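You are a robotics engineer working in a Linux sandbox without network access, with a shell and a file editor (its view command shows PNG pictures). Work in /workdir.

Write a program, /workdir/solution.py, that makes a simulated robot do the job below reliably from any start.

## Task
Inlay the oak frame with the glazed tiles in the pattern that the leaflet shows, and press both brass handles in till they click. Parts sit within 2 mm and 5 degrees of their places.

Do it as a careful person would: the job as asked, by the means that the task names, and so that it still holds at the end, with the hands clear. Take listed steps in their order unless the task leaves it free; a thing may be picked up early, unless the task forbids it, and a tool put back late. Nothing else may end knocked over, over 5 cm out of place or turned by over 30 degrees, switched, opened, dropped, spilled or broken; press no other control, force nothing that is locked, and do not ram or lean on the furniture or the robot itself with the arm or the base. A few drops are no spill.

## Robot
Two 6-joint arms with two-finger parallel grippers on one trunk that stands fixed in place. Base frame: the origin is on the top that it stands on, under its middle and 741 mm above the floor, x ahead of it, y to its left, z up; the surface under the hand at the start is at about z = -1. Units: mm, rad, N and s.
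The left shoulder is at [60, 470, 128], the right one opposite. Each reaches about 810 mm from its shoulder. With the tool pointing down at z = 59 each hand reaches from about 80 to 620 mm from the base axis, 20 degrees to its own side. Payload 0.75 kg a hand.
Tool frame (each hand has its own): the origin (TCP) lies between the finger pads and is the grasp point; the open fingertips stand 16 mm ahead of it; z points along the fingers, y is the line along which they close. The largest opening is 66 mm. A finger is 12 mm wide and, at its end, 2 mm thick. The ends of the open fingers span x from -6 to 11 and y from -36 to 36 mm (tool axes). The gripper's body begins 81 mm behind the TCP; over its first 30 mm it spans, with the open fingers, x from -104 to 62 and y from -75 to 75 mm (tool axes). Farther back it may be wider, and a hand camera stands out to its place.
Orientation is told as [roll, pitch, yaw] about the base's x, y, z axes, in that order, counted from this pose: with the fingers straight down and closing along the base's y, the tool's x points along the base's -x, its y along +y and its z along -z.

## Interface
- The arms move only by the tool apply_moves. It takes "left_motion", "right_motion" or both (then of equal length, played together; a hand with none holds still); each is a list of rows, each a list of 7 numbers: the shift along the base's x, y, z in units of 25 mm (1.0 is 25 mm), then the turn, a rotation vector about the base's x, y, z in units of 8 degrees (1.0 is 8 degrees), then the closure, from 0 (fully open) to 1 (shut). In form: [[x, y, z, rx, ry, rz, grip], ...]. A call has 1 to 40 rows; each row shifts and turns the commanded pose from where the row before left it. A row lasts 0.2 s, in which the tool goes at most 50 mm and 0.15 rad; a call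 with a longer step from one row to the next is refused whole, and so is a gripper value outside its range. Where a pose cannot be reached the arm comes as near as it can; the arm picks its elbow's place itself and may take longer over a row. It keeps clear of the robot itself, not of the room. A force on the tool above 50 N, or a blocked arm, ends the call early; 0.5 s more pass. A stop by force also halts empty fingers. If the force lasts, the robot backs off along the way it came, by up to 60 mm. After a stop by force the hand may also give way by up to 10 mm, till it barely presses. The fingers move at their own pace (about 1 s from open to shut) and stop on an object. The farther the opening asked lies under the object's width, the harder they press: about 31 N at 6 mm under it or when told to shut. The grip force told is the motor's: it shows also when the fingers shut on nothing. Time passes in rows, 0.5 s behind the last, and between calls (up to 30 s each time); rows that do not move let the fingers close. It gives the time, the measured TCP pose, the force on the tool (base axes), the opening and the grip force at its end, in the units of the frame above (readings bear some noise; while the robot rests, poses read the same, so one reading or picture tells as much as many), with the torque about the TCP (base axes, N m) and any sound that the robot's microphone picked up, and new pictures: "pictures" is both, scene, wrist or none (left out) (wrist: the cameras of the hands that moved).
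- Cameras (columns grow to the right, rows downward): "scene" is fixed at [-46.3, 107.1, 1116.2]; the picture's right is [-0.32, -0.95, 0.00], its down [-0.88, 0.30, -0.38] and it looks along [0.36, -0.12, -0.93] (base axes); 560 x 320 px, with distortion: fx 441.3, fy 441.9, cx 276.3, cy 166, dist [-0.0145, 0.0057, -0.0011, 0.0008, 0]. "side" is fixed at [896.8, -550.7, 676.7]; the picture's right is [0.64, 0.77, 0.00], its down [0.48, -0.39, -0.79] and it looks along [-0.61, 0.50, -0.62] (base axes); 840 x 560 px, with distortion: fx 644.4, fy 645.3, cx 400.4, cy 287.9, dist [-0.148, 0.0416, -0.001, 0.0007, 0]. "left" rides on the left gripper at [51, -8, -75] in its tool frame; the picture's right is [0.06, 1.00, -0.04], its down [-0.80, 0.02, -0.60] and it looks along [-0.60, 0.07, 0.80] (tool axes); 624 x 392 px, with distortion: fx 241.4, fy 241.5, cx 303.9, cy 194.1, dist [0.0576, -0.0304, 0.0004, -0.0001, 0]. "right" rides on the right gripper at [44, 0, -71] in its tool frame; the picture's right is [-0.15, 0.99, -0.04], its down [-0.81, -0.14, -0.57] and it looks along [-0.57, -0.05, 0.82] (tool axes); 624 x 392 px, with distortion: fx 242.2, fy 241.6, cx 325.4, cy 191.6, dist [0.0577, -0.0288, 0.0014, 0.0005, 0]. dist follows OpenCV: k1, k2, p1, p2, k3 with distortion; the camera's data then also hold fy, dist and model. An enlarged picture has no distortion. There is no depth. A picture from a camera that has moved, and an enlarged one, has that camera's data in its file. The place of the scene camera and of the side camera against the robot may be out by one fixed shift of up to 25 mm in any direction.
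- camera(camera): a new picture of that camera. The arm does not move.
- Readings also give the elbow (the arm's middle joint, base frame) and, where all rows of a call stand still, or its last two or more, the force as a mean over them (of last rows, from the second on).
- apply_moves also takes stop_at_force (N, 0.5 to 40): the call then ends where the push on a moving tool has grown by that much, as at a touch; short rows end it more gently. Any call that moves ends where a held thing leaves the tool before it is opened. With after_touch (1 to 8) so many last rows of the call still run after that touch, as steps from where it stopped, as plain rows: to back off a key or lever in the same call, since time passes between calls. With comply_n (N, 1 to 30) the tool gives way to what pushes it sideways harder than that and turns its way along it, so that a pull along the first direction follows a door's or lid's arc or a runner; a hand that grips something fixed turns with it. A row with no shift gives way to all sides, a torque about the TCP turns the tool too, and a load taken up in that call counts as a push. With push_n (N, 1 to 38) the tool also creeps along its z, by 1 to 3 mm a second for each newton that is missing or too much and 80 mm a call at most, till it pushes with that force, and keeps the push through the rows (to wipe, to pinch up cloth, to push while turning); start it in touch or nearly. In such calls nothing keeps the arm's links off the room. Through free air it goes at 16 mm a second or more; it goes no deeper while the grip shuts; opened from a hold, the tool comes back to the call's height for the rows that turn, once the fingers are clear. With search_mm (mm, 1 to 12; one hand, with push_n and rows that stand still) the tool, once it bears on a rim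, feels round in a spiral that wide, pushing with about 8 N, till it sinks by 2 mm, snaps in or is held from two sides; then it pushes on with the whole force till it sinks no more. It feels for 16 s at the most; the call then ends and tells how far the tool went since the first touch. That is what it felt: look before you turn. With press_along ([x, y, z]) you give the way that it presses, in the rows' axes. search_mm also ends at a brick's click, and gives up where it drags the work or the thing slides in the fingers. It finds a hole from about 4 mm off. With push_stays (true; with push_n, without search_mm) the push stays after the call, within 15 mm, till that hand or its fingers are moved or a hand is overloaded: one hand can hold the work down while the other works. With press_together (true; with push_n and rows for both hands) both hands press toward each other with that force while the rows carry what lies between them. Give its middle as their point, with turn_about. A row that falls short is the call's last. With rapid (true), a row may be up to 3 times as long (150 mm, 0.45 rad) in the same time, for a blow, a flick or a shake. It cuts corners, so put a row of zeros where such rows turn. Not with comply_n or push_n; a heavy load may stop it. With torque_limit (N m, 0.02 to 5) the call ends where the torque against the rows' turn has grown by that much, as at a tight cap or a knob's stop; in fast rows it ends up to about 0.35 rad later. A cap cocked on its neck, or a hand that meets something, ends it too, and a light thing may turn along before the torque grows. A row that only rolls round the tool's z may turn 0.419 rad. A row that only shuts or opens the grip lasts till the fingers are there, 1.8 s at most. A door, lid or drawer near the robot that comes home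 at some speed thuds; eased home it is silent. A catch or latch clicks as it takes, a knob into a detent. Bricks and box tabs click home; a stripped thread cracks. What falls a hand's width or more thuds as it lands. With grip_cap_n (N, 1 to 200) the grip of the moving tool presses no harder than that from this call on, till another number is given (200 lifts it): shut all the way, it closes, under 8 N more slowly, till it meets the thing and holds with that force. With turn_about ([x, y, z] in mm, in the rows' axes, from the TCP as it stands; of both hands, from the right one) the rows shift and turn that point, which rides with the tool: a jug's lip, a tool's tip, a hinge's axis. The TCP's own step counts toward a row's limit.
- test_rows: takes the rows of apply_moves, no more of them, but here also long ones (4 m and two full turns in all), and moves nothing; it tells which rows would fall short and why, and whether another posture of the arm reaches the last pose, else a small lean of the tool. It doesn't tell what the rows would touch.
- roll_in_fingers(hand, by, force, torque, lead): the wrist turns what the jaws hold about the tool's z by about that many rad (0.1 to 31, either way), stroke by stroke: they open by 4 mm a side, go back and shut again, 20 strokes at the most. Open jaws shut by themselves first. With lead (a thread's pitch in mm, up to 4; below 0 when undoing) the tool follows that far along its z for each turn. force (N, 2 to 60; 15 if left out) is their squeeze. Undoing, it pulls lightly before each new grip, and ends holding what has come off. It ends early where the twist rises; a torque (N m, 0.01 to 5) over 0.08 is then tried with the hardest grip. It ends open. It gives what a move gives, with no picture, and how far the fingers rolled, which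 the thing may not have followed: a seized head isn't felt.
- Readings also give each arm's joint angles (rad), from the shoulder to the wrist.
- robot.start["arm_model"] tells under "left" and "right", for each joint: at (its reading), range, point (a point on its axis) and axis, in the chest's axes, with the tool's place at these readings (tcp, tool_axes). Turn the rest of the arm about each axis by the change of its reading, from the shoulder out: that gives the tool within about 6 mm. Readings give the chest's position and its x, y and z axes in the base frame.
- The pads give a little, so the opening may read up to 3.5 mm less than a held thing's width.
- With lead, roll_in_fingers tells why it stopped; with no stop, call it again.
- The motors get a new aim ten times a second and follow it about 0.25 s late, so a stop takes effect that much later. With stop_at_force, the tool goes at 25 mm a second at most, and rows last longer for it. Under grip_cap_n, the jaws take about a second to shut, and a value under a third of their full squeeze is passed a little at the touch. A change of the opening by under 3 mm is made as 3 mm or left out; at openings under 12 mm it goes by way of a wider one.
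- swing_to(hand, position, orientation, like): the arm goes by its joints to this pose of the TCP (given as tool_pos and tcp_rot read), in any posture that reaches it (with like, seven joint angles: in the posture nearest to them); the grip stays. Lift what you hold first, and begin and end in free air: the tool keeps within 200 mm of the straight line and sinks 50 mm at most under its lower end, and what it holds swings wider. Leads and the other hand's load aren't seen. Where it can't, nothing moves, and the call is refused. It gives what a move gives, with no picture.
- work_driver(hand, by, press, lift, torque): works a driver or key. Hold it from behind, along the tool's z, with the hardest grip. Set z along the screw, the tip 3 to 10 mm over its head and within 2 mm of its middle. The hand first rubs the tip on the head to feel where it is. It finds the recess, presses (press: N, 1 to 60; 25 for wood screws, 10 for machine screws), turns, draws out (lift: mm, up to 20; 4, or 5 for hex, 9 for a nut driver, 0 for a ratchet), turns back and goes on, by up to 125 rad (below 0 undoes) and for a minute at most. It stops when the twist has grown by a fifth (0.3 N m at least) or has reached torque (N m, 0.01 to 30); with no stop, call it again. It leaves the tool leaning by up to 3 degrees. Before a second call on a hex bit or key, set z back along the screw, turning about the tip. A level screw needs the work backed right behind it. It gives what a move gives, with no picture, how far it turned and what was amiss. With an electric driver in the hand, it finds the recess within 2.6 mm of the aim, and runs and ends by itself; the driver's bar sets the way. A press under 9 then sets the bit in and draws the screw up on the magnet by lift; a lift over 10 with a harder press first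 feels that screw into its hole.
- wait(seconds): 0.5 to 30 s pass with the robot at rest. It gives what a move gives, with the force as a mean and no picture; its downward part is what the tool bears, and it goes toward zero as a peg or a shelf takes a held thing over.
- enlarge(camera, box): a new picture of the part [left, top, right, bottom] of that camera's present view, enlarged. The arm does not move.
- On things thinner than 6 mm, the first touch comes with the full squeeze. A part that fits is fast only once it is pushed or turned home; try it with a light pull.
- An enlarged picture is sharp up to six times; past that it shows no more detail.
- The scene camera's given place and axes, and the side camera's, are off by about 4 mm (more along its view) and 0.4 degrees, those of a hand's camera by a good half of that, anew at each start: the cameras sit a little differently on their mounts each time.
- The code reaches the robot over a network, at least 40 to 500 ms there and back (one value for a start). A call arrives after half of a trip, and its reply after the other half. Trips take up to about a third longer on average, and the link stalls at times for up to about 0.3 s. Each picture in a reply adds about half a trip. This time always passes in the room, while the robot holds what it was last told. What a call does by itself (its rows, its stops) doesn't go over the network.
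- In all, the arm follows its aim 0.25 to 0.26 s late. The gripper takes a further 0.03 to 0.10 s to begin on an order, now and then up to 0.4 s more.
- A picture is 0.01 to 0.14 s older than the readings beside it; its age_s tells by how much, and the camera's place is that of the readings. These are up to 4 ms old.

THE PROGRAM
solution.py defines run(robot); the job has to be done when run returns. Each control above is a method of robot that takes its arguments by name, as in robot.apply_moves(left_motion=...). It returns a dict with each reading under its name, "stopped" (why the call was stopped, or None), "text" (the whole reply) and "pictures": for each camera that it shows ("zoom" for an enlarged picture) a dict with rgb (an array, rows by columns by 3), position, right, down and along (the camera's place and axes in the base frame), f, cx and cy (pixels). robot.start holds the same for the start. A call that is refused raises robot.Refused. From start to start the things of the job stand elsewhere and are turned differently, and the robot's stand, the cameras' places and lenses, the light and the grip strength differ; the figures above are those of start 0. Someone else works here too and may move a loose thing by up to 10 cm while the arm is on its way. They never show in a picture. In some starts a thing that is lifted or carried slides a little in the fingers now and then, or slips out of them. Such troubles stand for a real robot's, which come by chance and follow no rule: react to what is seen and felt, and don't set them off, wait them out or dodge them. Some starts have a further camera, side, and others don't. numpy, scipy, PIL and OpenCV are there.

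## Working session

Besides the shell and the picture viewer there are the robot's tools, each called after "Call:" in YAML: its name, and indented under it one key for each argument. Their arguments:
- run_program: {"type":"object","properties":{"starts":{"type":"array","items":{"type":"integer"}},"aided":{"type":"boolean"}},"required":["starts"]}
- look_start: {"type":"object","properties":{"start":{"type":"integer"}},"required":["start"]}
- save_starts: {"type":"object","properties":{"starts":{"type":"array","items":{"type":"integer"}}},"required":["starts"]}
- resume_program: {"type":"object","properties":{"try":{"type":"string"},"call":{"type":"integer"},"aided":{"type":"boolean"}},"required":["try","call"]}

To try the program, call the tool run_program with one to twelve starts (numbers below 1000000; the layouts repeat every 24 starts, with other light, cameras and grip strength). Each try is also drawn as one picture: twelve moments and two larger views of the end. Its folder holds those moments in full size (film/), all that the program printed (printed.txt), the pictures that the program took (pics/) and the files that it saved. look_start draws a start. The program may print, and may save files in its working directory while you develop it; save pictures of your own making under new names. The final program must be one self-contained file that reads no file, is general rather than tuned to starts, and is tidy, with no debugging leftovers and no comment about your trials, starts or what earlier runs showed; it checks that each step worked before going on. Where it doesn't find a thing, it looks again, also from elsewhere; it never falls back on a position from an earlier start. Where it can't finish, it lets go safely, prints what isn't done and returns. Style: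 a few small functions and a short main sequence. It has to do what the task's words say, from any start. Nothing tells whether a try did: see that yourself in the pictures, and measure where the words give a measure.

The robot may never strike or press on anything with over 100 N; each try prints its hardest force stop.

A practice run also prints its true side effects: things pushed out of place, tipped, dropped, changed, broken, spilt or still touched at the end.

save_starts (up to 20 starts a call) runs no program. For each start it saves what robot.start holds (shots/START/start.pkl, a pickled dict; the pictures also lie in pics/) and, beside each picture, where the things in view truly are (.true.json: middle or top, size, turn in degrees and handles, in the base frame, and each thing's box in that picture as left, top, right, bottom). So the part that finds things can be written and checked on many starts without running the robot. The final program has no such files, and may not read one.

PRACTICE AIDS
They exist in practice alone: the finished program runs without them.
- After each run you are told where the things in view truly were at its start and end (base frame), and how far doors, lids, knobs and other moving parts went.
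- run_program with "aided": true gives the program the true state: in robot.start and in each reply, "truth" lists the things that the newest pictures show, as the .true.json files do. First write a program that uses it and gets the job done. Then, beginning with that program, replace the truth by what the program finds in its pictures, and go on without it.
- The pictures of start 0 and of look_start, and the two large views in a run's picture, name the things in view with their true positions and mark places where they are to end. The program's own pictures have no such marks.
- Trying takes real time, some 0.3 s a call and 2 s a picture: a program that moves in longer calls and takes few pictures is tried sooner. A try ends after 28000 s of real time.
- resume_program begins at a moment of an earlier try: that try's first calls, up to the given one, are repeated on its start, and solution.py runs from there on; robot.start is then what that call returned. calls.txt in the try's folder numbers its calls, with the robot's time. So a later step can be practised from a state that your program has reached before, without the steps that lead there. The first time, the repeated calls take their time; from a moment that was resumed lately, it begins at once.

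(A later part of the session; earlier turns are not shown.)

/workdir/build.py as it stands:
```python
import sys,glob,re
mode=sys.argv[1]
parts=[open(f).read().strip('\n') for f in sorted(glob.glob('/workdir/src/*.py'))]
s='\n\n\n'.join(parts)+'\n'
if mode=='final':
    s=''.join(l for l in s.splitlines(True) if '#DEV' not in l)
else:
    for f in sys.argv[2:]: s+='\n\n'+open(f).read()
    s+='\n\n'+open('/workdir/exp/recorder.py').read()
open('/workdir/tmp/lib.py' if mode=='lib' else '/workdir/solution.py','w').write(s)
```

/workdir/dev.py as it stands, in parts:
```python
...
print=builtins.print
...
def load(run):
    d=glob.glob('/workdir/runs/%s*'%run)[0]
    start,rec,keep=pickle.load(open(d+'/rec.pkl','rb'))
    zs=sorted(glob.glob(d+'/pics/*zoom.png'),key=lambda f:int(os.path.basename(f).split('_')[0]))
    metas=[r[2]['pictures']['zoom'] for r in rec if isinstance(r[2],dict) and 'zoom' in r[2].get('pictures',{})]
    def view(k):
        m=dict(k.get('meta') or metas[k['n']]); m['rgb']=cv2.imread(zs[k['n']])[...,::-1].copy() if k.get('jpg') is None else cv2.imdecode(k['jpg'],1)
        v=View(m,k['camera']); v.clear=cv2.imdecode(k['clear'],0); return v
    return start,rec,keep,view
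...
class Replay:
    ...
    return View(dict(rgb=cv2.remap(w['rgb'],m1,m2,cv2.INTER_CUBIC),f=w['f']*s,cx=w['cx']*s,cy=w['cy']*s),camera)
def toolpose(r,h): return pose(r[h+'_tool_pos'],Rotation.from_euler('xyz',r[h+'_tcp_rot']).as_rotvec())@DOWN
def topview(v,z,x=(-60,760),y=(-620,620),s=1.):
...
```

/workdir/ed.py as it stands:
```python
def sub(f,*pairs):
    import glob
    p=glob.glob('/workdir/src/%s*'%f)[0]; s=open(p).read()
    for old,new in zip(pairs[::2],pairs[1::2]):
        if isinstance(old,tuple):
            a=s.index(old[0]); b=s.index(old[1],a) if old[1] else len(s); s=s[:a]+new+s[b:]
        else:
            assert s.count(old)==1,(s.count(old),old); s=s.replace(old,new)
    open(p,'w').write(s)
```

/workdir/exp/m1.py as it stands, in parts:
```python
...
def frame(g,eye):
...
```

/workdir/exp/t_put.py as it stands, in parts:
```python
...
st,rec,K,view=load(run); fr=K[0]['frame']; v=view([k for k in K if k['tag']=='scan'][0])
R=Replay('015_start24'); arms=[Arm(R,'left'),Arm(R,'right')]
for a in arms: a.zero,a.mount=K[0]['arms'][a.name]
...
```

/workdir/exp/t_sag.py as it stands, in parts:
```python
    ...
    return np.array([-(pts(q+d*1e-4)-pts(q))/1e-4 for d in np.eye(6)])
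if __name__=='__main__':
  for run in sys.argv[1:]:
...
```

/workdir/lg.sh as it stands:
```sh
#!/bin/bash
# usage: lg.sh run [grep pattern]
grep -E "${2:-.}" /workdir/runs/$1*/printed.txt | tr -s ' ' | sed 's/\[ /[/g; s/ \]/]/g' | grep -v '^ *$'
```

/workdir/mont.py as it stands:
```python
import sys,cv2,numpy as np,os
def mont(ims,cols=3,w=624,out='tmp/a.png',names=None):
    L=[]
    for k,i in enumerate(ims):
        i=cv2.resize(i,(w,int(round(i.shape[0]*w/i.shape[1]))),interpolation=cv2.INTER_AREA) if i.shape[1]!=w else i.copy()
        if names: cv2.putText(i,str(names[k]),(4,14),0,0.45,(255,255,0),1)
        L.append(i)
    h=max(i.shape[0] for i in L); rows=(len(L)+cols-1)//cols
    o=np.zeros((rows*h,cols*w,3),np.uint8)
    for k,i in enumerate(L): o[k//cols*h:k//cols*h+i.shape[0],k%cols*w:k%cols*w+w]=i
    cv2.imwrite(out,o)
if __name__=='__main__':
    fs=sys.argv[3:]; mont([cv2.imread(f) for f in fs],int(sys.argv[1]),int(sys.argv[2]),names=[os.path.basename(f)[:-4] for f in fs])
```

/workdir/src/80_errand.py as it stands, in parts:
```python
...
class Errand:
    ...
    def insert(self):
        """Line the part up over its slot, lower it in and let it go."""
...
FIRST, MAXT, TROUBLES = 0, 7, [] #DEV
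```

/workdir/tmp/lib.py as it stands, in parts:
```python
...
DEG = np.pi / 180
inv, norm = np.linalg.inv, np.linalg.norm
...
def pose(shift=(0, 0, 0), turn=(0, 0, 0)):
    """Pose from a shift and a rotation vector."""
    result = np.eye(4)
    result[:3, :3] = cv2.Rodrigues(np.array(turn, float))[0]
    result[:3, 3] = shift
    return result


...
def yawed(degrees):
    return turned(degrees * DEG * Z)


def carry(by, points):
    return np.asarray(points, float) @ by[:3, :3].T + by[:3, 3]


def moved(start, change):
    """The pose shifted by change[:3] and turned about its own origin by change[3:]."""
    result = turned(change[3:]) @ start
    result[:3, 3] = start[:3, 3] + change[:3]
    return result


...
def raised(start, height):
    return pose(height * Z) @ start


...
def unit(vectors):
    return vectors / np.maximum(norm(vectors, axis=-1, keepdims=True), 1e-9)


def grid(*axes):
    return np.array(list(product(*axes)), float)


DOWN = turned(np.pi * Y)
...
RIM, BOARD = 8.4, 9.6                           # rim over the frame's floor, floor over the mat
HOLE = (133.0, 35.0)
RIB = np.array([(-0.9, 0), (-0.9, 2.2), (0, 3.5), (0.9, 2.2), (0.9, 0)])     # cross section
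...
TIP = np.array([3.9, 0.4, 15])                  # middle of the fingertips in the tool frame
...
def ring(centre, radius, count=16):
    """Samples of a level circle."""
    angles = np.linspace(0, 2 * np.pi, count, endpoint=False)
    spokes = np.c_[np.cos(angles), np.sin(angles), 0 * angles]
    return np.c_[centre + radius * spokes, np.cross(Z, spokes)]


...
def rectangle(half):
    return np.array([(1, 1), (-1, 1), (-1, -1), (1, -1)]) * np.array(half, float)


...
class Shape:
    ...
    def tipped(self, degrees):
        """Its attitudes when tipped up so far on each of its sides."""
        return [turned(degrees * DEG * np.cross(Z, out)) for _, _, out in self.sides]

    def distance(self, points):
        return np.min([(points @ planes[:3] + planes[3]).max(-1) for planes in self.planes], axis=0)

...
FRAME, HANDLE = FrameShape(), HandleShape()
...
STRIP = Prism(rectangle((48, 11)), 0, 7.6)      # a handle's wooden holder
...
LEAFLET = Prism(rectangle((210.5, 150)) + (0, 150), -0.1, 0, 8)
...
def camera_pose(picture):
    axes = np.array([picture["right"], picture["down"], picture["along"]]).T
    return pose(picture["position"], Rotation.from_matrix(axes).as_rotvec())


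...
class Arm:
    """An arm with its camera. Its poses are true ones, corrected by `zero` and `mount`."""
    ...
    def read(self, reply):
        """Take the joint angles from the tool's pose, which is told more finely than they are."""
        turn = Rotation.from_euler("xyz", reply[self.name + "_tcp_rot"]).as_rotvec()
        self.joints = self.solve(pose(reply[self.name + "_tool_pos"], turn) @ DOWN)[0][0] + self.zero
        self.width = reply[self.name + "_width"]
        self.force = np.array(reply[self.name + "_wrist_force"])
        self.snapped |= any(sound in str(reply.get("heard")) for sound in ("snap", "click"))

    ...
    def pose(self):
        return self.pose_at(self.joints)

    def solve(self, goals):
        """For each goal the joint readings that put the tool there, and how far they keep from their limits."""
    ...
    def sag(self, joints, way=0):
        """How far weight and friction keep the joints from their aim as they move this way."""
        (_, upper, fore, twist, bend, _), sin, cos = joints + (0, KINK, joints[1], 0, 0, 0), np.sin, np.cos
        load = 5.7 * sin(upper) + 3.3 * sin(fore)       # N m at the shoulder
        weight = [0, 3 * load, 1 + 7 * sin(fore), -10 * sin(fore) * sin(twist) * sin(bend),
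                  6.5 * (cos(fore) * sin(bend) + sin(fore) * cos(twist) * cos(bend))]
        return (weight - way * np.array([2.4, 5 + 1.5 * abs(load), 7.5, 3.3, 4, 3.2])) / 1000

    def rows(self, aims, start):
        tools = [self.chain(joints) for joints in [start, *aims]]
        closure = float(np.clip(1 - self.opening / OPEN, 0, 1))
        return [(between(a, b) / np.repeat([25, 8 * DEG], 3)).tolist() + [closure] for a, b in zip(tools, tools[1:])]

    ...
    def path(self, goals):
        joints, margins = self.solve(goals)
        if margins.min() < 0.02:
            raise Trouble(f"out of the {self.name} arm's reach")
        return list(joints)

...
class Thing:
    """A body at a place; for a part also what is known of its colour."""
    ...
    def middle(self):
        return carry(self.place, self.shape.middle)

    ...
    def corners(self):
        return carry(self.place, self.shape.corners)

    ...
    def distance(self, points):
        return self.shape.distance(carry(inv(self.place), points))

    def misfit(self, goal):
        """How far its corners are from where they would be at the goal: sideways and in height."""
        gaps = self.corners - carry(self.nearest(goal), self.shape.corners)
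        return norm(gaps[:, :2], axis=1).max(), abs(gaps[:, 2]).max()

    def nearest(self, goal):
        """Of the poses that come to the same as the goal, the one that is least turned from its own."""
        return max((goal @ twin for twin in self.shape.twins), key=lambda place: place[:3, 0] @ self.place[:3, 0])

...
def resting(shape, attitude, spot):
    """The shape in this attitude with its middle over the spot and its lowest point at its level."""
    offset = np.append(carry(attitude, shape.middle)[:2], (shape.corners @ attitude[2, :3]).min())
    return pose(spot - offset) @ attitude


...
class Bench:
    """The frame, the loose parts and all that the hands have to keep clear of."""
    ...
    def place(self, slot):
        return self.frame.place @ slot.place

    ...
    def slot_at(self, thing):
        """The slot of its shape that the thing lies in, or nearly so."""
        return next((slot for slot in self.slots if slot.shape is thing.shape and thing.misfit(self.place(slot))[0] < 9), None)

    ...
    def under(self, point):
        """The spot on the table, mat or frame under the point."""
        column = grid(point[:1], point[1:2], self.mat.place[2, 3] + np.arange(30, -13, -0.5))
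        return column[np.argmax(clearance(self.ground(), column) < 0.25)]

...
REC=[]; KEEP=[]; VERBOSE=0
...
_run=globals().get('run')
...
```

Call:
run_program:
  starts: [24,25,26,29,31]
  aided: true

```text
start 24: the program ran to its end; ended at 2 s after 5 calls; force stops 0; side effects: none; picture: runs/016_start24/film.png
truly, at the start (base frame, mm): red square tile middle [490.0, -364.0, 17.0], turned -142.0 degrees; red square tile middle [261.0, 276.0, 17.0], turned -76.0 degrees; yellow square tile middle [521.0, 436.0, 17.0], turned -16.0 degrees; yellow square tile middle [274.0, 429.0, 17.0], turned 138.0 degrees; teal square tile middle [219.0, -390.0, 17.0], turned 144.0 degrees; teal square tile middle [354.0, -154.0, 17.0], turned 78.0 degrees; teal square tile middle [324.0, -320.0, 17.0], turned 164.0 degrees; teal square tile middle [376.0, 334.0, 17.0], turned -32.0 degrees; white large triangle tile middle [339.0, -253.0, 17.0], turned 167.0 degrees; white large triangle tile middle [349.0, 485.0, 17.0], turned -16.0 degrees; white large triangle tile middle [340.0, 271.0, 17.0], turned 165.0 degrees; white large triangle tile middle [196.0, 412.0, 5.0], turned 89.0 degrees; yellow large triangle tile middle [423.0, -448.0, 8.0], turned 124.0 degrees; yellow large triangle tile middle [342.0, -380.0, 17.0], turned -44.0 degrees; red small triangle tile middle [418.0, -147.0, 17.0], turned 117.0 degrees; red small triangle tile middle [478.0, 390.0, 17.0], turned 17.0 degrees
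truly, at the end (base frame, mm): red square tile middle [490.0, -364.0, 17.0], turned -142.0 degrees; red square tile middle [261.0, 276.0, 17.0], turned -76.0 degrees; yellow square tile middle [521.0, 436.0, 17.0], turned -16.0 degrees; yellow square tile middle [274.0, 429.0, 17.0], turned 138.0 degrees; teal square tile middle [219.0, -390.0, 17.0], turned 144.0 degrees; teal square tile middle [354.0, -154.0, 17.0], turned 78.0 degrees; teal square tile middle [324.0, -320.0, 17.0], turned 164.0 degrees; teal square tile middle [376.0, 334.0, 17.0], turned -32.0 degrees; white large triangle tile middle [339.0, -253.0, 17.0], turned 167.0 degrees; white large triangle tile middle [349.0, 485.0, 17.0], turned -16.0 degrees; white large triangle tile middle [340.0, 271.0, 17.0], turned 165.0 degrees; white large triangle tile middle [196.0, 412.0, 5.0], turned 89.0 degrees; yellow large triangle tile middle [423.0, -448.0, 8.0], turned 124.0 degrees; yellow large triangle tile middle [342.0, -380.0, 17.0], turned -44.0 degrees; red small triangle tile middle [418.0, -147.0, 17.0], turned 117.0 degrees; red small triangle tile middle [478.0, 390.0, 17.0], turned 17.0 degrees

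start 25: the program ran to its end; ended at 3 s after 5 calls; force stops 0; side effects: none; picture: runs/016_start25/film.png
truly, at the start (base frame, mm): red square tile middle [347.0, 411.0, 14.0], turned -57.0 degrees; red square tile middle [544.0, -459.0, 9.0], turned -16.0 degrees; yellow square tile middle [420.0, -386.0, 14.0], turned -63.0 degrees; yellow square tile middle [251.0, -332.0, 14.0], turned 98.0 degrees; teal square tile middle [382.0, -220.0, 14.0], turned -140.0 degrees; teal square tile middle [192.0, 339.0, 9.0], turned -10.0 degrees; teal square tile middle [339.0, 320.0, 14.0], turned -153.0 degrees; teal square tile middle [451.0, 399.0, 14.0], turned -133.0 degrees; white large triangle tile middle [557.0, -350.0, 2.0], turned 60.0 degrees; white large triangle tile middle [483.0, 292.0, 14.0], turned 59.0 degrees; white large triangle tile middle [154.0, -326.0, 2.0], turned -155.0 degrees; white large triangle tile middle [377.0, 192.0, 14.0], turned -38.0 degrees; yellow large triangle tile middle [455.0, -532.0, 2.0], turned -155.0 degrees; yellow large triangle tile middle [277.0, 413.0, 14.0], turned 100.0 degrees; red small triangle tile middle [441.0, -248.0, 14.0], turned -44.0 degrees; red small triangle tile middle [456.0, 304.0, 14.0], turned -64.0 degrees
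truly, at the end (base frame, mm): red square tile middle [347.0, 411.0, 14.0], turned -57.0 degrees; red square tile middle [544.0, -459.0, 9.0], turned -16.0 degrees; yellow square tile middle [420.0, -386.0, 14.0], turned -63.0 degrees; yellow square tile middle [251.0, -332.0, 14.0], turned 98.0 degrees; teal square tile middle [382.0, -220.0, 14.0], turned -140.0 degrees; teal square tile middle [192.0, 339.0, 9.0], turned -10.0 degrees; teal square tile middle [339.0, 320.0, 14.0], turned -153.0 degrees; teal square tile middle [451.0, 399.0, 14.0], turned -133.0 degrees; white large triangle tile middle [557.0, -350.0, 2.0], turned 60.0 degrees; white large triangle tile middle [483.0, 292.0, 14.0], turned 59.0 degrees; white large triangle tile middle [154.0, -326.0, 2.0], turned -155.0 degrees; white large triangle tile middle [377.0, 192.0, 14.0], turned -38.0 degrees; yellow large triangle tile middle [455.0, -532.0, 2.0], turned -155.0 degrees; yellow large triangle tile middle [277.0, 413.0, 14.0], turned 100.0 degrees; red small triangle tile middle [441.0, -248.0, 14.0], turned -44.0 degrees; red small triangle tile middle [456.0, 304.0, 14.0], turned -64.0 degrees

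start 26: the program ran to its end; ended at 3 s after 5 calls; force stops 0; side effects: none; picture: runs/016_start26/film.png
truly, at the start (base frame, mm): red square tile middle [380.0, -309.0, 17.0], turned 10.0 degrees; red square tile middle [363.0, -392.0, 17.0], turned -56.0 degrees; yellow square tile middle [394.0, 474.0, 17.0], turned 80.0 degrees; yellow square tile middle [298.0, -153.0, 17.0], turned 67.0 degrees; teal square tile middle [242.0, -330.0, 17.0], turned -63.0 degrees; teal square tile middle [167.0, 289.0, 12.0], turned -120.0 degrees; teal square tile middle [262.0, 233.0, 17.0], turned -88.0 degrees; teal square tile middle [340.0, 346.0, 17.0], turned -13.0 degrees; white large triangle tile middle [514.0, -242.0, 5.0], turned 146.0 degrees; white large triangle tile middle [316.0, 252.0, 17.0], turned -83.0 degrees; white large triangle tile middle [121.0, -227.0, 5.0], turned -65.0 degrees; white large triangle tile middle [484.0, 338.0, 17.0], turned 9.0 degrees; yellow large triangle tile middle [471.0, -373.0, 17.0], turned -142.0 degrees; yellow large triangle tile middle [225.0, 443.0, 17.0], turned -28.0 degrees; red small triangle tile middle [425.0, -188.0, 17.0], turned 80.0 degrees; red small triangle tile middle [487.0, 405.0, 17.0], turned 46.0 degrees
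truly, at the end (base frame, mm): red square tile middle [380.0, -309.0, 17.0], turned 10.0 degrees; red square tile middle [363.0, -392.0, 17.0], turned -56.0 degrees; yellow square tile middle [394.0, 474.0, 17.0], turned 80.0 degrees; yellow square tile middle [298.0, -153.0, 17.0], turned 67.0 degrees; teal square tile middle [242.0, -330.0, 17.0], turned -63.0 degrees; teal square tile middle [167.0, 289.0, 12.0], turned -120.0 degrees; teal square tile middle [262.0, 233.0, 17.0], turned -88.0 degrees; teal square tile middle [340.0, 346.0, 17.0], turned -13.0 degrees; white large triangle tile middle [514.0, -242.0, 5.0], turned 146.0 degrees; white large triangle tile middle [316.0, 252.0, 17.0], turned -83.0 degrees; white large triangle tile middle [121.0, -227.0, 5.0], turned -65.0 degrees; white large triangle tile middle [484.0, 338.0, 17.0], turned 9.0 degrees; yellow large triangle tile middle [471.0, -373.0, 17.0], turned -142.0 degrees; yellow large triangle tile middle [225.0, 443.0, 17.0], turned -28.0 degrees; red small triangle tile middle [425.0, -188.0, 17.0], turned 80.0 degrees; red small triangle tile middle [487.0, 405.0, 17.0], turned 46.0 degrees

start 29: the program ran to its end; ended at 4 s after 5 calls; force stops 0; side effects: none; picture: runs/016_start29/film.png
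truly, at the start (base frame, mm): red square tile middle [322.0, 430.0, 18.0], turned 96.0 degrees; red square tile middle [374.0, -428.0, 18.0], turned -2.0 degrees; yellow square tile middle [419.0, 398.0, 18.0], turned 151.0 degrees; yellow square tile middle [358.0, -190.0, 18.0], turned -162.0 degrees; teal square tile middle [246.0, -317.0, 18.0], turned 103.0 degrees; teal square tile middle [174.0, 236.0, 13.0], turned -64.0 degrees; teal square tile middle [237.0, 234.0, 18.0], turned -177.0 degrees; teal square tile middle [479.0, -269.0, 18.0], turned -33.0 degrees; white large triangle tile middle [317.0, 225.0, 18.0], turned 89.0 degrees; white large triangle tile middle [479.0, -401.0, 18.0], turned 102.0 degrees; white large triangle tile middle [306.0, -426.0, 18.0], turned -38.0 degrees; white large triangle tile middle [438.0, 307.0, 18.0], turned 41.0 degrees; yellow large triangle tile middle [230.0, 425.0, 18.0], turned -6.0 degrees; yellow large triangle tile middle [355.0, -300.0, 18.0], turned -150.0 degrees; red small triangle tile middle [498.0, -138.0, 18.0], turned 170.0 degrees; red small triangle tile middle [450.0, 464.0, 18.0], turned 84.0 degrees
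truly, at the end (base frame, mm): red square tile middle [322.0, 430.0, 18.0], turned 96.0 degrees; red square tile middle [374.0, -428.0, 18.0], turned -2.0 degrees; yellow square tile middle [419.0, 398.0, 18.0], turned 151.0 degrees; yellow square tile middle [358.0, -190.0, 18.0], turned -162.0 degrees; teal square tile middle [246.0, -317.0, 18.0], turned 103.0 degrees; teal square tile middle [174.0, 236.0, 13.0], turned -64.0 degrees; teal square tile middle [237.0, 234.0, 18.0], turned -177.0 degrees; teal square tile middle [479.0, -269.0, 18.0], turned -33.0 degrees; white large triangle tile middle [317.0, 225.0, 18.0], turned 89.0 degrees; white large triangle tile middle [479.0, -401.0, 18.0], turned 102.0 degrees; white large triangle tile middle [306.0, -426.0, 18.0], turned -38.0 degrees; white large triangle tile middle [438.0, 307.0, 18.0], turned 41.0 degrees; yellow large triangle tile middle [230.0, 425.0, 18.0], turned -6.0 degrees; yellow large triangle tile middle [355.0, -300.0, 18.0], turned -150.0 degrees; red small triangle tile middle [498.0, -138.0, 18.0], turned 170.0 degrees; red small triangle tile middle [450.0, 464.0, 18.0], turned 84.0 degrees

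start 31: the program ran to its end; ended at 4 s after 5 calls; force stops 0; side effects: none; picture: runs/016_start31/film.png
truly, at the start (base frame, mm): red square tile middle [416.0, -416.0, 16.0], turned 34.0 degrees; red square tile middle [426.0, -560.0, 4.0], turned -175.0 degrees; yellow square tile middle [248.0, -381.0, 16.0], turned 33.0 degrees; yellow square tile middle [354.0, 282.0, 16.0], turned 96.0 degrees; teal square tile middle [286.0, 367.0, 16.0], turned -92.0 degrees; teal square tile middle [151.0, 282.0, 12.0], turned -50.0 degrees; teal square tile middle [235.0, 152.0, 16.0], turned -167.0 degrees; teal square tile middle [386.0, -242.0, 16.0], turned 91.0 degrees; white large triangle tile middle [522.0, -331.0, 16.0], turned -143.0 degrees; white large triangle tile middle [474.0, 262.0, 16.0], turned -138.0 degrees; white large triangle tile middle [319.0, -366.0, 16.0], turned -77.0 degrees; white large triangle tile middle [229.0, 237.0, 16.0], turned 79.0 degrees; yellow large triangle tile middle [558.0, -393.0, 4.0], turned 25.0 degrees; yellow large triangle tile middle [491.0, -70.0, 16.0], turned 66.0 degrees; red small triangle tile middle [468.0, -248.0, 16.0], turned -165.0 degrees; red small triangle tile middle [455.0, 339.0, 16.0], turned -57.0 degrees
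truly, at the end (base frame, mm): red square tile middle [416.0, -416.0, 16.0], turned 34.0 degrees; red square tile middle [426.0, -560.0, 4.0], turned -175.0 degrees; yellow square tile middle [248.0, -381.0, 16.0], turned 33.0 degrees; yellow square tile middle [354.0, 282.0, 16.0], turned 96.0 degrees; teal square tile middle [286.0, 367.0, 16.0], turned -92.0 degrees; teal square tile middle [151.0, 282.0, 12.0], turned -50.0 degrees; teal square tile middle [235.0, 152.0, 16.0], turned -167.0 degrees; teal square tile middle [386.0, -242.0, 16.0], turned 91.0 degrees; white large triangle tile middle [522.0, -331.0, 16.0], turned -143.0 degrees; white large triangle tile middle [474.0, 262.0, 16.0], turned -138.0 degrees; white large triangle tile middle [319.0, -366.0, 16.0], turned -77.0 degrees; white large triangle tile middle [229.0, 237.0, 16.0], turned 79.0 degrees; yellow large triangle tile middle [558.0, -393.0, 4.0], turned 25.0 degrees; yellow large triangle tile middle [491.0, -70.0, 16.0], turned 66.0 degrees; red small triangle tile middle [468.0, -248.0, 16.0], turned -165.0 degrees; red small triangle tile middle [455.0, 339.0, 16.0], turned -57.0 degrees
```

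```bash
cd /workdir && ./lg.sh 016_start24 | tail -12
```

```text
 ~~~~~~~~~~~~~~~~^^
 File "solution.py", line 1135, in stand_clear
 arm.anchor()
 ~~~~~~~~~~^^
 File "solution.py", line 604, in anchor
 self.aim = self.joints - self.sag(self.joints)
 ~~~~~~~~^^^^^^^^^^^^^
 File "solution.py", line 616, in sag
 return (weight - way * np.array([2.4, 5 + 1.5 * abs(load), 7.5, 3.3, 4, 3.2])) / 1000
 ~~~~~~~^~~~~~~~~~~~~~~~~~~~~~~~~~~~~~~~~~~~~~~~~~~~~~~~~~~~~~~~~~~~~~
ValueError: operands could not be broadcast together with shapes (5,) (6,) 
[5] real 3 cpu 0
```

```bash
cd /workdir && python3 - <<'E'
import sys; sys.path.insert(0,'/workdir')
from ed import sub
sub('30',"* cos(twist) * cos(bend))]","* cos(twist) * cos(bend)), 0]")
E
cat > exp/mock.py <<'E'
"""Kinematic mock robot with a flat-shaded renderer: catches crashes and logic slips offline. usage: mock.py FIRST [scenario]"""
import sys; sys.path.insert(0,"/workdir")
from dev import *
import dev
rng=np.random.default_rng(1)
COL=dict(red=(190,40,30),yellow=(240,170,40),teal=(40,120,100),white=(240,230,215),brass=(200,150,40))
class Mock:
    class Refused(Exception): pass
    def __init__(s,run='012_start24',first=0,scen=''):
        R=Replay('015_start24'); s.start=R.start; s.arms={n:Arm(R,n) for n in('left','right')}; s.scen=scen
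        s.pics={n:a.camera.whole for n,a in s.arms.items()}; s.pics['scene']=R.camera()['pictures']['scene']
        s.cmd={n:a.pose for n,a in s.arms.items()}; s.w={n:66. for n in s.arms}; s.held={}; s.t=0; s.n=0
        st,rec,K,view=load(run); s.b=b=Bench(K[0]['frame'],view([k for k in K if k['tag']=='scan'][0]))
        spots=[p for p in grid((220,310,400),(-390,-300,-210,260,345,430))]; s.parts=[]
        for i,sl in enumerate(b.slots):
            xy=spots[(i*7)%18] if i<18 else ((470,-160),(460,190))[i-18]
            at=sl.shape.attitudes[0][0] if not('stand' in scen and i in(14,12)) else sl.shape.tipped(90)[2]
            t=Thing(sl.shape,resting(sl.shape,yawed(rng.uniform(0,360))@at,b.under(np.r_[xy,0]))); t.rgb=COL[sl.colour]; s.parts.append(t)
        for y in(-45,70): t=Thing(STRIP,pose(b.under(np.array([470.,y,0])))@yawed(90)); t.rgb=(170,110,50); s.parts.append(t)
    def reply(s,**k):
        r=dict(stopped=None,t=s.t,text='',pictures={},**k)
        for n,a in s.arms.items():
            r.update({n+'_tool_pos':a.pose[:3,3].round(1).tolist(),n+'_tcp_rot':Rotation.from_matrix((a.pose@DOWN)[:3,:3]).as_euler('xyz').round(3).tolist(),n+'_width':s.w[n],n+'_wrist_force':[0,0,0]})
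        return r
    def wait(s,seconds): return s.reply()
    def camera(s,camera): r=s.reply(); r['pictures']={camera:s.pics[camera]}; return r
    def put(s,n,noise=1):
        a=s.arms[n]; aim=a.solve(s.cmd[n])[0][0]+noise*rng.normal(0,.0008,6); a.joints=np.clip(a.joints,aim+a.sag(aim,1),aim+a.sag(aim,-1))
        if n in s.held: s.held[n][0].place=a.pose@s.held[n][1]
    def swing_to(s,hand,position,orientation,like):
        s.cmd[hand]=pose(position,Rotation.from_euler('xyz',orientation).as_rotvec())@DOWN; s.put(hand); return s.reply()
    def drop(s,n):
        t=s.held.pop(n)[0]; sl=s.b.slot_at(t)
        if sl and t.misfit(s.b.place(sl))[0]<2.5: t.place=raised(t.nearest(s.b.place(sl)),2*(t.shape is HANDLE))
        else:
            at=max((yawed(y)@t.shape.attitudes[0][0]@w for y in range(360) for w in t.shape.twins),key=lambda A:np.trace(A[:3,:3].T@t.place[:3,:3]))
            t.place=resting(t.shape,at,s.b.under(t.middle))
    def apply_moves(s,**kw):
        (key,rows),=kw.items(); n=key[:-7]; a=s.arms[n]; assert 1<=len(rows)<=40; extra={}; s.n+=1
        if 'refuse' in s.scen and s.n%61==0: raise s.Refused('mock')
        for row in rows:
            assert norm(row[:3])*25<=50 and norm(row[3:6])*8*DEG<=.15 and 0<=row[6]<=1,row
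            s.cmd[n]=moved(s.cmd[n],np.array(row[:6])*np.repeat([25,8*DEG],3)); s.put(n,row is rows[-1]); s.t+=.2
        want=66*(1-row[6]); tip=carry(a.pose,TIP+grid((-3,0,3),np.arange(-s.w[n]/2,s.w[n]/2,.1),[-1]).reshape(-1,3))
        if n in s.held and (want>s.w[n] or 'slip' in s.scen and s.n%47==0): s.drop(n); tip=tip[:0]
        if n not in s.held:
            hit=[t for t in s.parts if want<s.w[n] and len(tip) and t.distance(tip).min()<0]; s.w[n]=want
            for t in hit[:1]:
                y=carry(inv(a.pose),tip[t.distance(tip)<0])[:,1]
                if np.ptp(y)>want: s.w[n]=np.ptp(y)-1.2; s.held[n]=t,pose((0,TIP[1]-(y.min()+y.max())/2,0))@inv(a.pose)@t.place
        for t in s.parts:
            if t.shape is HANDLE and s.b.slot_at(t) and want==36 and carry(inv(t.place)@a.pose,TIP)[2]<29 and t.distance(a.pose[:3,3])<20: extra=dict(heard='snap')
        r=s.reply(**extra)
        if 'stop' in s.scen and s.n%53==0: r['stopped']='mock stop'
        return r
    def enlarge(s,camera,box):
        w=s.pics[camera]; H,W=w['rgb'].shape[:2]; assert 0<=box[0]<box[2]<=W and 0<=box[1]<box[3]<=H,box; k=W/(box[2]-box[0])
        cam=camera_pose(w) if camera=='scene' else s.arms[camera].pose@s.arms[camera].mount; eye=cam[:3,3]
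        p=dict(f=w['f']*k,cx=(w['cx']-box[0])*k,cy=(w['cy']-box[1])*k); im=np.full((3*H,3*W,3),(130,85,35),np.uint8)
        def poly(P,c):
            L=carry(inv(cam),P)
            if L[:,2].min()<5:
                A,B=L[L[:,2]>=5],L[L[:,2]<5]; L=np.array([*A]+[u+(v-u)*(u[2]-5)/(u[2]-v[2]) for u in A for v in B])
            if len(L)>2: cv2.fillConvexPoly(im,cv2.convexHull((((L[:,:2]/L[:,2:]*p['f']+(p['cx'],p['cy']))*3-.5)*16).clip(-1e7,1e7).round().astype(np.int32)),tuple(map(float,c)),8,4)
        def prism(t,c):
            poly(t.corners[1::2],c)
            for a_,b_,o in t.shape.sides:
                if (carry(inv(t.place),eye)-a_)@o>0: poly(carry(t.place,[q+z*Z for q in(a_,b_) for z in(t.shape.bottom+2.2*(t.shape.top==13),t.shape.top)]),np.array(c)*(.55+.1*o[0]))
            if carry(inv(t.place),eye)[2]<0: poly(t.corners[::2],(170,90,60))
        b=s.b; prism(b.mat,(140,140,135)); poly(carry(b.furniture[0].place,LEAFLET.corners),(235,225,200)); F=lambda P:carry(b.frame.place,P)
        poly(b.frame.corners,(90,50,25)); poly(F(FRAME.pieces[0][1::2]),(150,90,50))
        for rib,out in FRAME.ribs: poly(F([e[:3]+6*g*e[3:]+u*out+h*Z for e,g in((rib[0],-1),(rib[-1],1)) for u,h in RIB]),(95,50,20))
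        for piece in FRAME.pieces[1:]: poly(F(piece[1::2]),(170,105,60))
        for x,y in rectangle(HOLE): poly(F(ring((x,y,RIM),3.35)[:,:3]),(40,20,10))
        for t in sorted(s.parts,key=lambda t:-norm(t.middle-eye)+20*t.middle[2]):
            if t.shape is not HANDLE: prism(t,t.rgb); continue
            ball=unit(grid(*[(-1,-.4,0,.4,1)]*3))
            for q,r_ in zip(HANDLE.spine,HANDLE.radii): poly(carry(t.place,np.vstack([q[:3]+g*q[3:]+r_*ball for g in(-1,1)])),t.rgb)
            for x in(-35,35): poly(carry(t.place,np.vstack([ring((x,0,z),6.9)[:,:3] for z in(0,2.5)])),np.array(t.rgb)*.7)
        p['rgb']=cv2.resize(im,(W,H),interpolation=cv2.INTER_AREA); cv2.imwrite('/workdir/tmp/mock.jpg',p['rgb'][...,::-1])
        r=s.reply(); r['pictures']={'zoom':p}; return r
if __name__=='__main__':
    dev.FIRST=int(sys.argv[1]); dev.keep=lambda *a,**k: KEEP.__setitem__(slice(None),[{}]); REC.append((0,0,{})); dev.MAXT=12
    m=Mock(scen=' '.join(sys.argv[2:])); t=time.time(); dev._run(m); print('cpu',time.time()-t,'calls',m.n)
E
OMP_NUM_THREADS=1 timeout 550 python3 exp/mock.py 5 > tmp/mock.txt 2>&1; grep -vE 'track|measure|again|rms|^left|^right|inspect' tmp/mock.txt | tr -s ' ' | cut -c1-130 | tail -50
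```

```text
 missing []
NEXT red small triangle [401.2 257. 11.3 -0.1 0. 163. ] [1.25 0.18] t= None
 plan 0 left cost 2.4 pick [402.4 255.6 33.6 -0. -0. -16.8] [0. 0. 0.] put [ 252.8 142.4 43.1 0. 0. -136.6]
 plan 0 left cost 2.2 pick [402.6 255.4 33.6 0. -0. -16.7] [0. 0. 0.] put [ 252.8 142.4 43.1 0. 0. -136.6]
 gripped [ 0.21 -0.18 -0.32] 20.799999999999944 21.4 [0 0 0]
 lowered [0.39 0.33] [-0.2 0.3 4.2 0.1 0. -0.1] [0 0 0]
 SEAT red small triangle at [104. 66.] 0.07 0.45 [-0. -0. 0.4 0. -0. 0.1] F0.99 [ 0.1 0. 0. -0. 0. -0. ] F1.00 [-0.2 0.1 0. 0. 0. 
NEXT red small triangle [217.6 351.9 9.7 17.7 -12.3 48.3] [1.25 0.18] t= None
 plan 0 left cost 3.2 pick [220.5 349.7 33.6 -0. 0. 48.3] [0. 0. 0.] put [389.8 137.9 43.1 0. 0. -46.6]
 plan 0 left cost 2.6 pick [220.4 349.7 33.6 0. 0. 48.3] [0. 0. 0.] put [389.8 137.9 43.1 0. 0. -46.6]
 gripped [-0.1 0.07 -0.62] 21.099999999999934 21.4 [0 0 0]
 lowered [0.18 0.49] [-0.2 0.1 4. 0. 0. 0. ] [0 0 0]
 SEAT red small triangle at [104. -66.] 0.13 0.39 [ 0.1 -0. 0.4 0. -0. 0.2] F0.98 [-0. 0. 0. 0. -0. 0.] F0.99 [-0.2 0.1 0. 0. -0. 
NEXT red small triangle [ 307. -212.2 11.3 -0. 0. 109.5] [1.25 0.18] t= None
 plan 0 right cost 2.3 pick [ 306. -207.3 33.6 0. -0. 109.2] [0. 0. 0.] put [247.6 -59.6 43.1 0. 0. 133.4]
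 plan 0 right cost 1.8 pick [ 306. -207.4 33.6 -0. 0. 109.2] [0. 0. 0.] put [247.6 -59.6 43.1 0. 0. 133.4]
 gripped [-0.19 0.17 -0.96] 20.899999999999995 21.4 [0 0 0]
 lowered [0.15 0.62] [-0.1 0. 3.9 -0. 0. 0. ] [0 0 0]
 SEAT red small triangle at [-104. 66.] 0.09 0.46 [-0. -0. 0.5 0. -0. -0.1] F0.99 [-0. -0. 0. -0. 0. 0.] F0.99 [-0.1 -0.1 -0.1 -0.
NEXT red small triangle [308.2 427.4 11.5 -0. -0. 145.2] [1.25 0.18] t= None
 plan 1 left cost 6.1 pick [311.2 424.8 33.5 0. -0. -34.9] [0. 0. 0.] put [123.9 -3.6 21.5 0. -0. -0. ]
 gripped [-0.2 0.03 -0.67] 21.099999999999955 21.4 [0 0 0]
NEXT red small triangle [120. -3.2 -1. 0. 0. 180. ] [1.25 0.18] t= None
 plan 0 right cost 3.5 pick [123.9 -3.5 21.6 -0. 0. -0. ] [0. 0. 0.] put [384.6 -64.1 43.1 0. 0. 43.4]
 plan 0 right cost 2.5 pick [124.1 -3.4 21.6 -0. -0. -0. ] [0. 0. 0.] put [384.6 -64.1 43.1 0. 0. 43.4]
 gripped [-0.08 0.2 -0.67] 21.199999999999918 21.4 [0 0 0]
 lowered [0.34 0.13] [-0.2 -0.3 4.6 -0. 0. -0. ] [0 0 0]
 SEAT red small triangle at [-104. -66.] 0.03 0.41 [-0. 0. 0.4 0. -0. -0. ] F0.99 [-0.1 0. 0. 0. 0. 0. ] F1.00 [-0.1 0.1 0.1 -0. 0
NEXT brass handle [444. 188.6 18.6 96. -0. 94.4] [0.26 1.04] t= None
 plan 1 left cost 36.4 pick [471.8 187. 23.3 0. -0. -85.5] [ 0. 0. -3.5] put [376.5 254. 23.2 0. -0. -90. ]
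 gripped [ 0.08 0.06 -0.31] 7.299999999999943 8.6 [0 0 0]
NEXT brass handle [349. 257.9 18.2 96. 0. 90. ] [0.26 1.04] t= None
 plan 0 left cost 27.7 pick [368.4 292.6 21. -0. 38. -0. ] [ 0. 0. -3.5] put [349.6 -90. 48. 0. -58. -91.6]
 plan 0 left cost 28.0 pick [368.4 292.6 21. -0. 38. -0. ] [ 0. 0. -4.76] put [349.6 -90. 48. 0. -58. -91.6]
 gripped [ 0.03 0.02 -1.13] 7.3 8.6 [0 0 0]
 lowered [0.34 0.44] [ 0.2 0.1 2.1 -0.1 0.1 0.2] [0 0 0]
 SEAT brass handle at [-133. 0.] 0.46 1.96 [-0. 0.2 1.9 -0.3 0. 0.3] F0.98 [-0.1 -0. -0. -0.1 0. 0. ] F0.94 [-0.2 -0. 0.1 0. 0. 0.
 press 6 [0 0 0] [-1. -1.4 -4.5 -0.5 0.3 -0. ] 36.0 True
NEXT brass handle [ 454.6 -155.6 18.5 96. 0. 73.2] [0.26 1.04] t= None
 plan 1 right cost 37.7 pick [ 482.9 -159.9 23.4 -0. -0. 73.2] [ 0. 0. -3.5] put [ 363.9 -187.8 23.2 0. 0. 45. ]
 gripped [ 0.01 -0.07 -0.7 ] 7.299999999999943 8.6 [0 0 0]
NEXT brass handle [ 341.2 -170.6 18.2 96. 0. 45. ] [0.26 1.04] t= None
 plan 0 right cost 28.9 pick [ 379.2 -160.2 21. 0. 38. -45. ] [ 0. 0. -3.5] put [287.8 168.4 48. 0. -58. 88.4]
 plan 0 right cost 29.2 pick [ 379.4 -160.1 21. 0. 38. -45. ] [ 0. 0. -4.76] put [287.8 168.4 48. 0. -58. 88.4]
 gripped [ 0.24 -0.1 -0.65] 7.300000000000028 8.6 [0 0 0]
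 lowered [0.36 0.39] [ 0.2 -0.2 2.2 0.1 0.1 -0. ] [0 0 0]
 SEAT brass handle at [133. 0.] 0.34 2.0 [-0. -0.1 1.9 0.2 -0.1 0.2] F0.90 [-0. 0. -0.1 0. 0.1 0.1] F0.95 [-0.2 0.1 0.1 -0.1 -0. -
 press 6 [0 0 0] [-1.6 1.5 -4.7 0.6 0.5 -0.1] 36.0 True
RESULT ['red square at [-38. 0.]', 'red square at [38. 0.]', 'yellow square at [ 0. -38.]', 'yellow square at [ 0. 38.]', 'teal sq
cpu 52.99754619598389 calls 167
```

```bash
cd /workdir && python3 build.py dev
```

```text
(no output)
```

Call:
run_program:
  starts: [24,25,29,31]
  aided: true

```text
start 24: the program ran to its end; ended at 768 s after 671 calls; force stops 0; side effects: none; picture: runs/017_start24/film.png
truly, at the start (base frame, mm): red square tile middle [490.0, -364.0, 17.0], turned -142.0 degrees; red square tile middle [261.0, 276.0, 17.0], turned -76.0 degrees; yellow square tile middle [521.0, 436.0, 17.0], turned -16.0 degrees; yellow square tile middle [274.0, 429.0, 17.0], turned 138.0 degrees; teal square tile middle [219.0, -390.0, 17.0], turned 144.0 degrees; teal square tile middle [354.0, -154.0, 17.0], turned 78.0 degrees; teal square tile middle [324.0, -320.0, 17.0], turned 164.0 degrees; teal square tile middle [376.0, 334.0, 17.0], turned -32.0 degrees; white large triangle tile middle [339.0, -253.0, 17.0], turned 167.0 degrees; white large triangle tile middle [349.0, 485.0, 17.0], turned -16.0 degrees; white large triangle tile middle [340.0, 271.0, 17.0], turned 165.0 degrees; white large triangle tile middle [196.0, 412.0, 5.0], turned 89.0 degrees; yellow large triangle tile middle [423.0, -448.0, 8.0], turned 124.0 degrees; yellow large triangle tile middle [342.0, -380.0, 17.0], turned -44.0 degrees; red small triangle tile middle [418.0, -147.0, 17.0], turned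 117.0 degrees; red small triangle tile middle [478.0, 390.0, 17.0], turned 17.0 degrees
truly, at the end (base frame, mm): red square tile middle [317.0, 2.0, 27.0], turned -137.0 degrees; red square tile middle [319.0, 78.0, 27.0], turned -47.0 degrees; yellow square tile middle [280.0, 41.0, 27.0], turned -46.0 degrees; yellow square tile middle [356.0, 38.0, 27.0], turned 132.0 degrees; teal square tile middle [354.0, -38.0, 27.0], turned 133.0 degrees; teal square tile middle [278.0, -34.0, 27.0], turned 133.0 degrees; teal square tile middle [358.0, 114.0, 27.0], turned 44.0 degrees; teal square tile middle [283.0, 118.0, 27.0], turned -47.0 degrees; white large triangle tile middle [259.0, 3.0, 27.0], turned -92.0 degrees; white large triangle tile middle [349.0, 485.0, 17.0], turned -16.0 degrees; white large triangle tile middle [378.0, 76.0, 27.0], turned 88.0 degrees; white large triangle tile middle [196.0, 412.0, 5.0], turned 89.0 degrees; yellow large triangle tile middle [423.0, -448.0, 8.0], turned 124.0 degrees; yellow large triangle tile middle [342.0, -380.0, 17.0], turned -44.0 degrees; red small triangle tile middle [418.0, -147.0, 17.0], turned 117.0 degrees; red small triangle tile middle [478.0, 390.0, 17.0], turned 17.0 degrees

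start 25: the program ran to its end; ended at 992 s after 807 calls; force stops 0; side effects: none; picture: runs/017_start25/film.png
truly, at the start (base frame, mm): red square tile middle [347.0, 411.0, 14.0], turned -57.0 degrees; red square tile middle [544.0, -459.0, 9.0], turned -16.0 degrees; yellow square tile middle [420.0, -386.0, 14.0], turned -63.0 degrees; yellow square tile middle [251.0, -332.0, 14.0], turned 98.0 degrees; teal square tile middle [382.0, -220.0, 14.0], turned -140.0 degrees; teal square tile middle [192.0, 339.0, 9.0], turned -10.0 degrees; teal square tile middle [339.0, 320.0, 14.0], turned -153.0 degrees; teal square tile middle [451.0, 399.0, 14.0], turned -133.0 degrees; white large triangle tile middle [557.0, -350.0, 2.0], turned 60.0 degrees; white large triangle tile middle [483.0, 292.0, 14.0], turned 59.0 degrees; white large triangle tile middle [154.0, -326.0, 2.0], turned -155.0 degrees; white large triangle tile middle [377.0, 192.0, 14.0], turned -38.0 degrees; yellow large triangle tile middle [455.0, -532.0, 2.0], turned -155.0 degrees; yellow large triangle tile middle [277.0, 413.0, 14.0], turned 100.0 degrees; red small triangle tile middle [441.0, -248.0, 14.0], turned -44.0 degrees; red small triangle tile middle [456.0, 304.0, 14.0], turned -64.0 degrees
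truly, at the end (base frame, mm): red square tile middle [330.0, 28.0, 24.0], turned -44.0 degrees; red square tile middle [331.0, -48.0, 24.0], turned 46.0 degrees; yellow square tile middle [292.0, -11.0, 24.0], turned -44.0 degrees; yellow square tile middle [369.0, -9.0, 24.0], turned 136.0 degrees; teal square tile middle [295.0, -86.0, 24.0], turned -134.0 degrees; teal square tile middle [291.0, 66.0, 24.0], turned -44.0 degrees; teal square tile middle [370.0, -85.0, 24.0], turned 46.0 degrees; teal square tile middle [366.0, 67.0, 24.0], turned -134.0 degrees; white large triangle tile middle [557.0, -350.0, 2.0], turned 60.0 degrees; white large triangle tile middle [387.0, 29.0, 24.0], turned 91.0 degrees; white large triangle tile middle [154.0, -326.0, 2.0], turned -155.0 degrees; white large triangle tile middle [271.0, 29.0, 24.0], turned -89.0 degrees; yellow large triangle tile middle [455.0, -532.0, 2.0], turned -155.0 degrees; yellow large triangle tile middle [277.0, 413.0, 14.0], turned 100.0 degrees; red small triangle tile middle [441.0, -248.0, 14.0], turned -44.0 degrees; red small triangle tile middle [456.0, 304.0, 14.0], turned -64.0 degrees

start 29: the program ran to its end; ended at 1820 s after 993 calls; force stops 0; side effects: none; picture: runs/017_start29/film.png
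truly, at the start (base frame, mm): red square tile middle [322.0, 430.0, 18.0], turned 96.0 degrees; red square tile middle [374.0, -428.0, 18.0], turned -2.0 degrees; yellow square tile middle [419.0, 398.0, 18.0], turned 151.0 degrees; yellow square tile middle [358.0, -190.0, 18.0], turned -162.0 degrees; teal square tile middle [246.0, -317.0, 18.0], turned 103.0 degrees; teal square tile middle [174.0, 236.0, 13.0], turned -64.0 degrees; teal square tile middle [237.0, 234.0, 18.0], turned -177.0 degrees; teal square tile middle [479.0, -269.0, 18.0], turned -33.0 degrees; white large triangle tile middle [317.0, 225.0, 18.0], turned 89.0 degrees; white large triangle tile middle [479.0, -401.0, 18.0], turned 102.0 degrees; white large triangle tile middle [306.0, -426.0, 18.0], turned -38.0 degrees; white large triangle tile middle [438.0, 307.0, 18.0], turned 41.0 degrees; yellow large triangle tile middle [230.0, 425.0, 18.0], turned -6.0 degrees; yellow large triangle tile middle [355.0, -300.0, 18.0], turned -150.0 degrees; red small triangle tile middle [498.0, -138.0, 18.0], turned 170.0 degrees; red small triangle tile middle [450.0, 464.0, 18.0], turned 84.0 degrees
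truly, at the end (base frame, mm): red square tile middle [320.0, 48.0, 28.0], turned 49.0 degrees; red square tile middle [325.0, -27.0, 28.0], turned 49.0 degrees; yellow square tile middle [285.0, 9.0, 28.0], turned 139.0 degrees; yellow square tile middle [361.0, 13.0, 28.0], turned -41.0 degrees; teal square tile middle [290.0, -67.0, 28.0], turned 139.0 degrees; teal square tile middle [280.0, 84.0, 28.0], turned -42.0 degrees; teal square tile middle [356.0, 88.0, 28.0], turned -131.0 degrees; teal square tile middle [365.0, -63.0, 28.0], turned 49.0 degrees; white large triangle tile middle [317.0, 225.0, 18.0], turned 89.0 degrees; white large triangle tile middle [479.0, -401.0, 18.0], turned 102.0 degrees; white large triangle tile middle [306.0, -426.0, 18.0], turned -38.0 degrees; white large triangle tile middle [438.0, 307.0, 18.0], turned 41.0 degrees; yellow large triangle tile middle [230.0, 425.0, 18.0], turned -6.0 degrees; yellow large triangle tile middle [355.0, -300.0, 18.0], turned -150.0 degrees; red small triangle tile middle [498.0, -138.0, 18.0], turned 170.0 degrees; red small triangle tile middle [450.0, 464.0, 18.0], turned 84.0 degrees

start 31: the program ran to its end; ended at 1633 s after 1202 calls; force stops 0; side effects: none; picture: runs/017_start31/film.png
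truly, at the start (base frame, mm): red square tile middle [416.0, -416.0, 16.0], turned 34.0 degrees; red square tile middle [426.0, -560.0, 4.0], turned -175.0 degrees; yellow square tile middle [248.0, -381.0, 16.0], turned 33.0 degrees; yellow square tile middle [354.0, 282.0, 16.0], turned 96.0 degrees; teal square tile middle [286.0, 367.0, 16.0], turned -92.0 degrees; teal square tile middle [151.0, 282.0, 12.0], turned -50.0 degrees; teal square tile middle [235.0, 152.0, 16.0], turned -167.0 degrees; teal square tile middle [386.0, -242.0, 16.0], turned 91.0 degrees; white large triangle tile middle [522.0, -331.0, 16.0], turned -143.0 degrees; white large triangle tile middle [474.0, 262.0, 16.0], turned -138.0 degrees; white large triangle tile middle [319.0, -366.0, 16.0], turned -77.0 degrees; white large triangle tile middle [229.0, 237.0, 16.0], turned 79.0 degrees; yellow large triangle tile middle [558.0, -393.0, 4.0], turned 25.0 degrees; yellow large triangle tile middle [491.0, -70.0, 16.0], turned 66.0 degrees; red small triangle tile middle [468.0, -248.0, 16.0], turned -165.0 degrees; red small triangle tile middle [455.0, 339.0, 16.0], turned -57.0 degrees
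truly, at the end (base frame, mm): red square tile middle [311.0, -95.0, 26.0], turned 50.0 degrees; red square tile middle [304.0, -20.0, 26.0], turned -130.0 degrees; yellow square tile middle [270.0, -61.0, 26.0], turned 50.0 degrees; yellow square tile middle [345.0, -54.0, 26.0], turned 139.0 degrees; teal square tile middle [276.0, -136.0, 26.0], turned 50.0 degrees; teal square tile middle [263.0, 14.0, 26.0], turned -40.0 degrees; teal square tile middle [339.0, 22.0, 26.0], turned -130.0 degrees; teal square tile middle [351.0, -130.0, 26.0], turned 140.0 degrees; white large triangle tile middle [253.0, -102.0, 26.0], turned -85.0 degrees; white large triangle tile middle [246.0, -25.0, 26.0], turned -85.0 degrees; white large triangle tile middle [369.0, -91.0, 26.0], turned 96.0 degrees; white large triangle tile middle [362.0, -15.0, 26.0], turned 95.0 degrees; yellow large triangle tile middle [299.0, 38.0, 26.0], turned -175.0 degrees; yellow large triangle tile middle [316.0, -153.0, 26.0], turned 5.0 degrees; red small triangle tile middle [375.0, -149.0, 26.0], turned 95.0 degrees; red small triangle tile middle [258.0, -160.0, 26.0], turned 5.0 degrees
```

```bash
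cd /workdir && for s in 24 25 29 31; do echo == $s; ./lg.sh 017_start$s 'TROUBLE|Error|RESULT|real' | cut -c1-140; done
```

```text
== 24
[391] TROUBLE the left arm fell short ['pick', 'move', 'follow']
[423] TROUBLE the left arm fell short ['pick', 'move', 'follow']
[460] TROUBLE the left arm fell short ['pick', 'move', 'follow']
[536] TROUBLE the left arm fell short ['pick', 'move', 'follow']
[568] TROUBLE the left arm fell short ['pick', 'move', 'follow']
[599] TROUBLE the left arm fell short ['pick', 'move', 'follow']
[671] TROUBLE the left arm fell short ['pick', 'move', 'follow']
 TROUBLES.append(1); assert len(TROUBLES) < MAXT #DEV
AssertionError
[671] real 856 cpu 175
== 25
[329] TROUBLE the square was not gripped well ['pick']
[529] TROUBLE the large triangle was lost from sight ['seat', 'track']
[572] TROUBLE the large triangle was not gripped well ['pick']
[612] TROUBLE the large triangle was not gripped well ['pick']
[730] TROUBLE the large triangle was not gripped well ['pick']
[769] TROUBLE the large triangle was not gripped well ['pick']
[807] TROUBLE the large triangle was not gripped well ['pick']
 TROUBLES.append(1); assert len(TROUBLES) < MAXT #DEV
AssertionError
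[807] real 1074 cpu 221
== 29
[172] TROUBLE no way was found to move the red square ['approach', 'plan_move']
[289] TROUBLE a square is not where it was seen ['look_over', 'inspect']
[382] TROUBLE no way was found to move the yellow square ['approach', 'plan_move']
[465] TROUBLE no way was found to move the yellow square ['approach', 'plan_move']
[814] TROUBLE no way was found to move the white large triangle ['approach', 'plan_move']
[910] TROUBLE the large triangle was not gripped well ['pick']
[993] TROUBLE no way was found to move the white large triangle ['approach', 'plan_move']
 TROUBLES.append(1); assert len(TROUBLES) < MAXT #DEV
AssertionError
[993] real 2009 cpu 702
== 31
[231] TROUBLE the left arm was stopped: stopped in row 4 (left hand): the held thing left the tool; the commanded pose is now the measured o
[919] TROUBLE the handle was not gripped well ['pick']
[1066] TROUBLE the handle was not gripped well ['pick']
[1115] TROUBLE the right arm was stopped: stopped in row 7 (right hand): the held thing left the tool; the commanded pose is now the measure
[1201] RESULT []
[1202] real 1636 cpu 123
```

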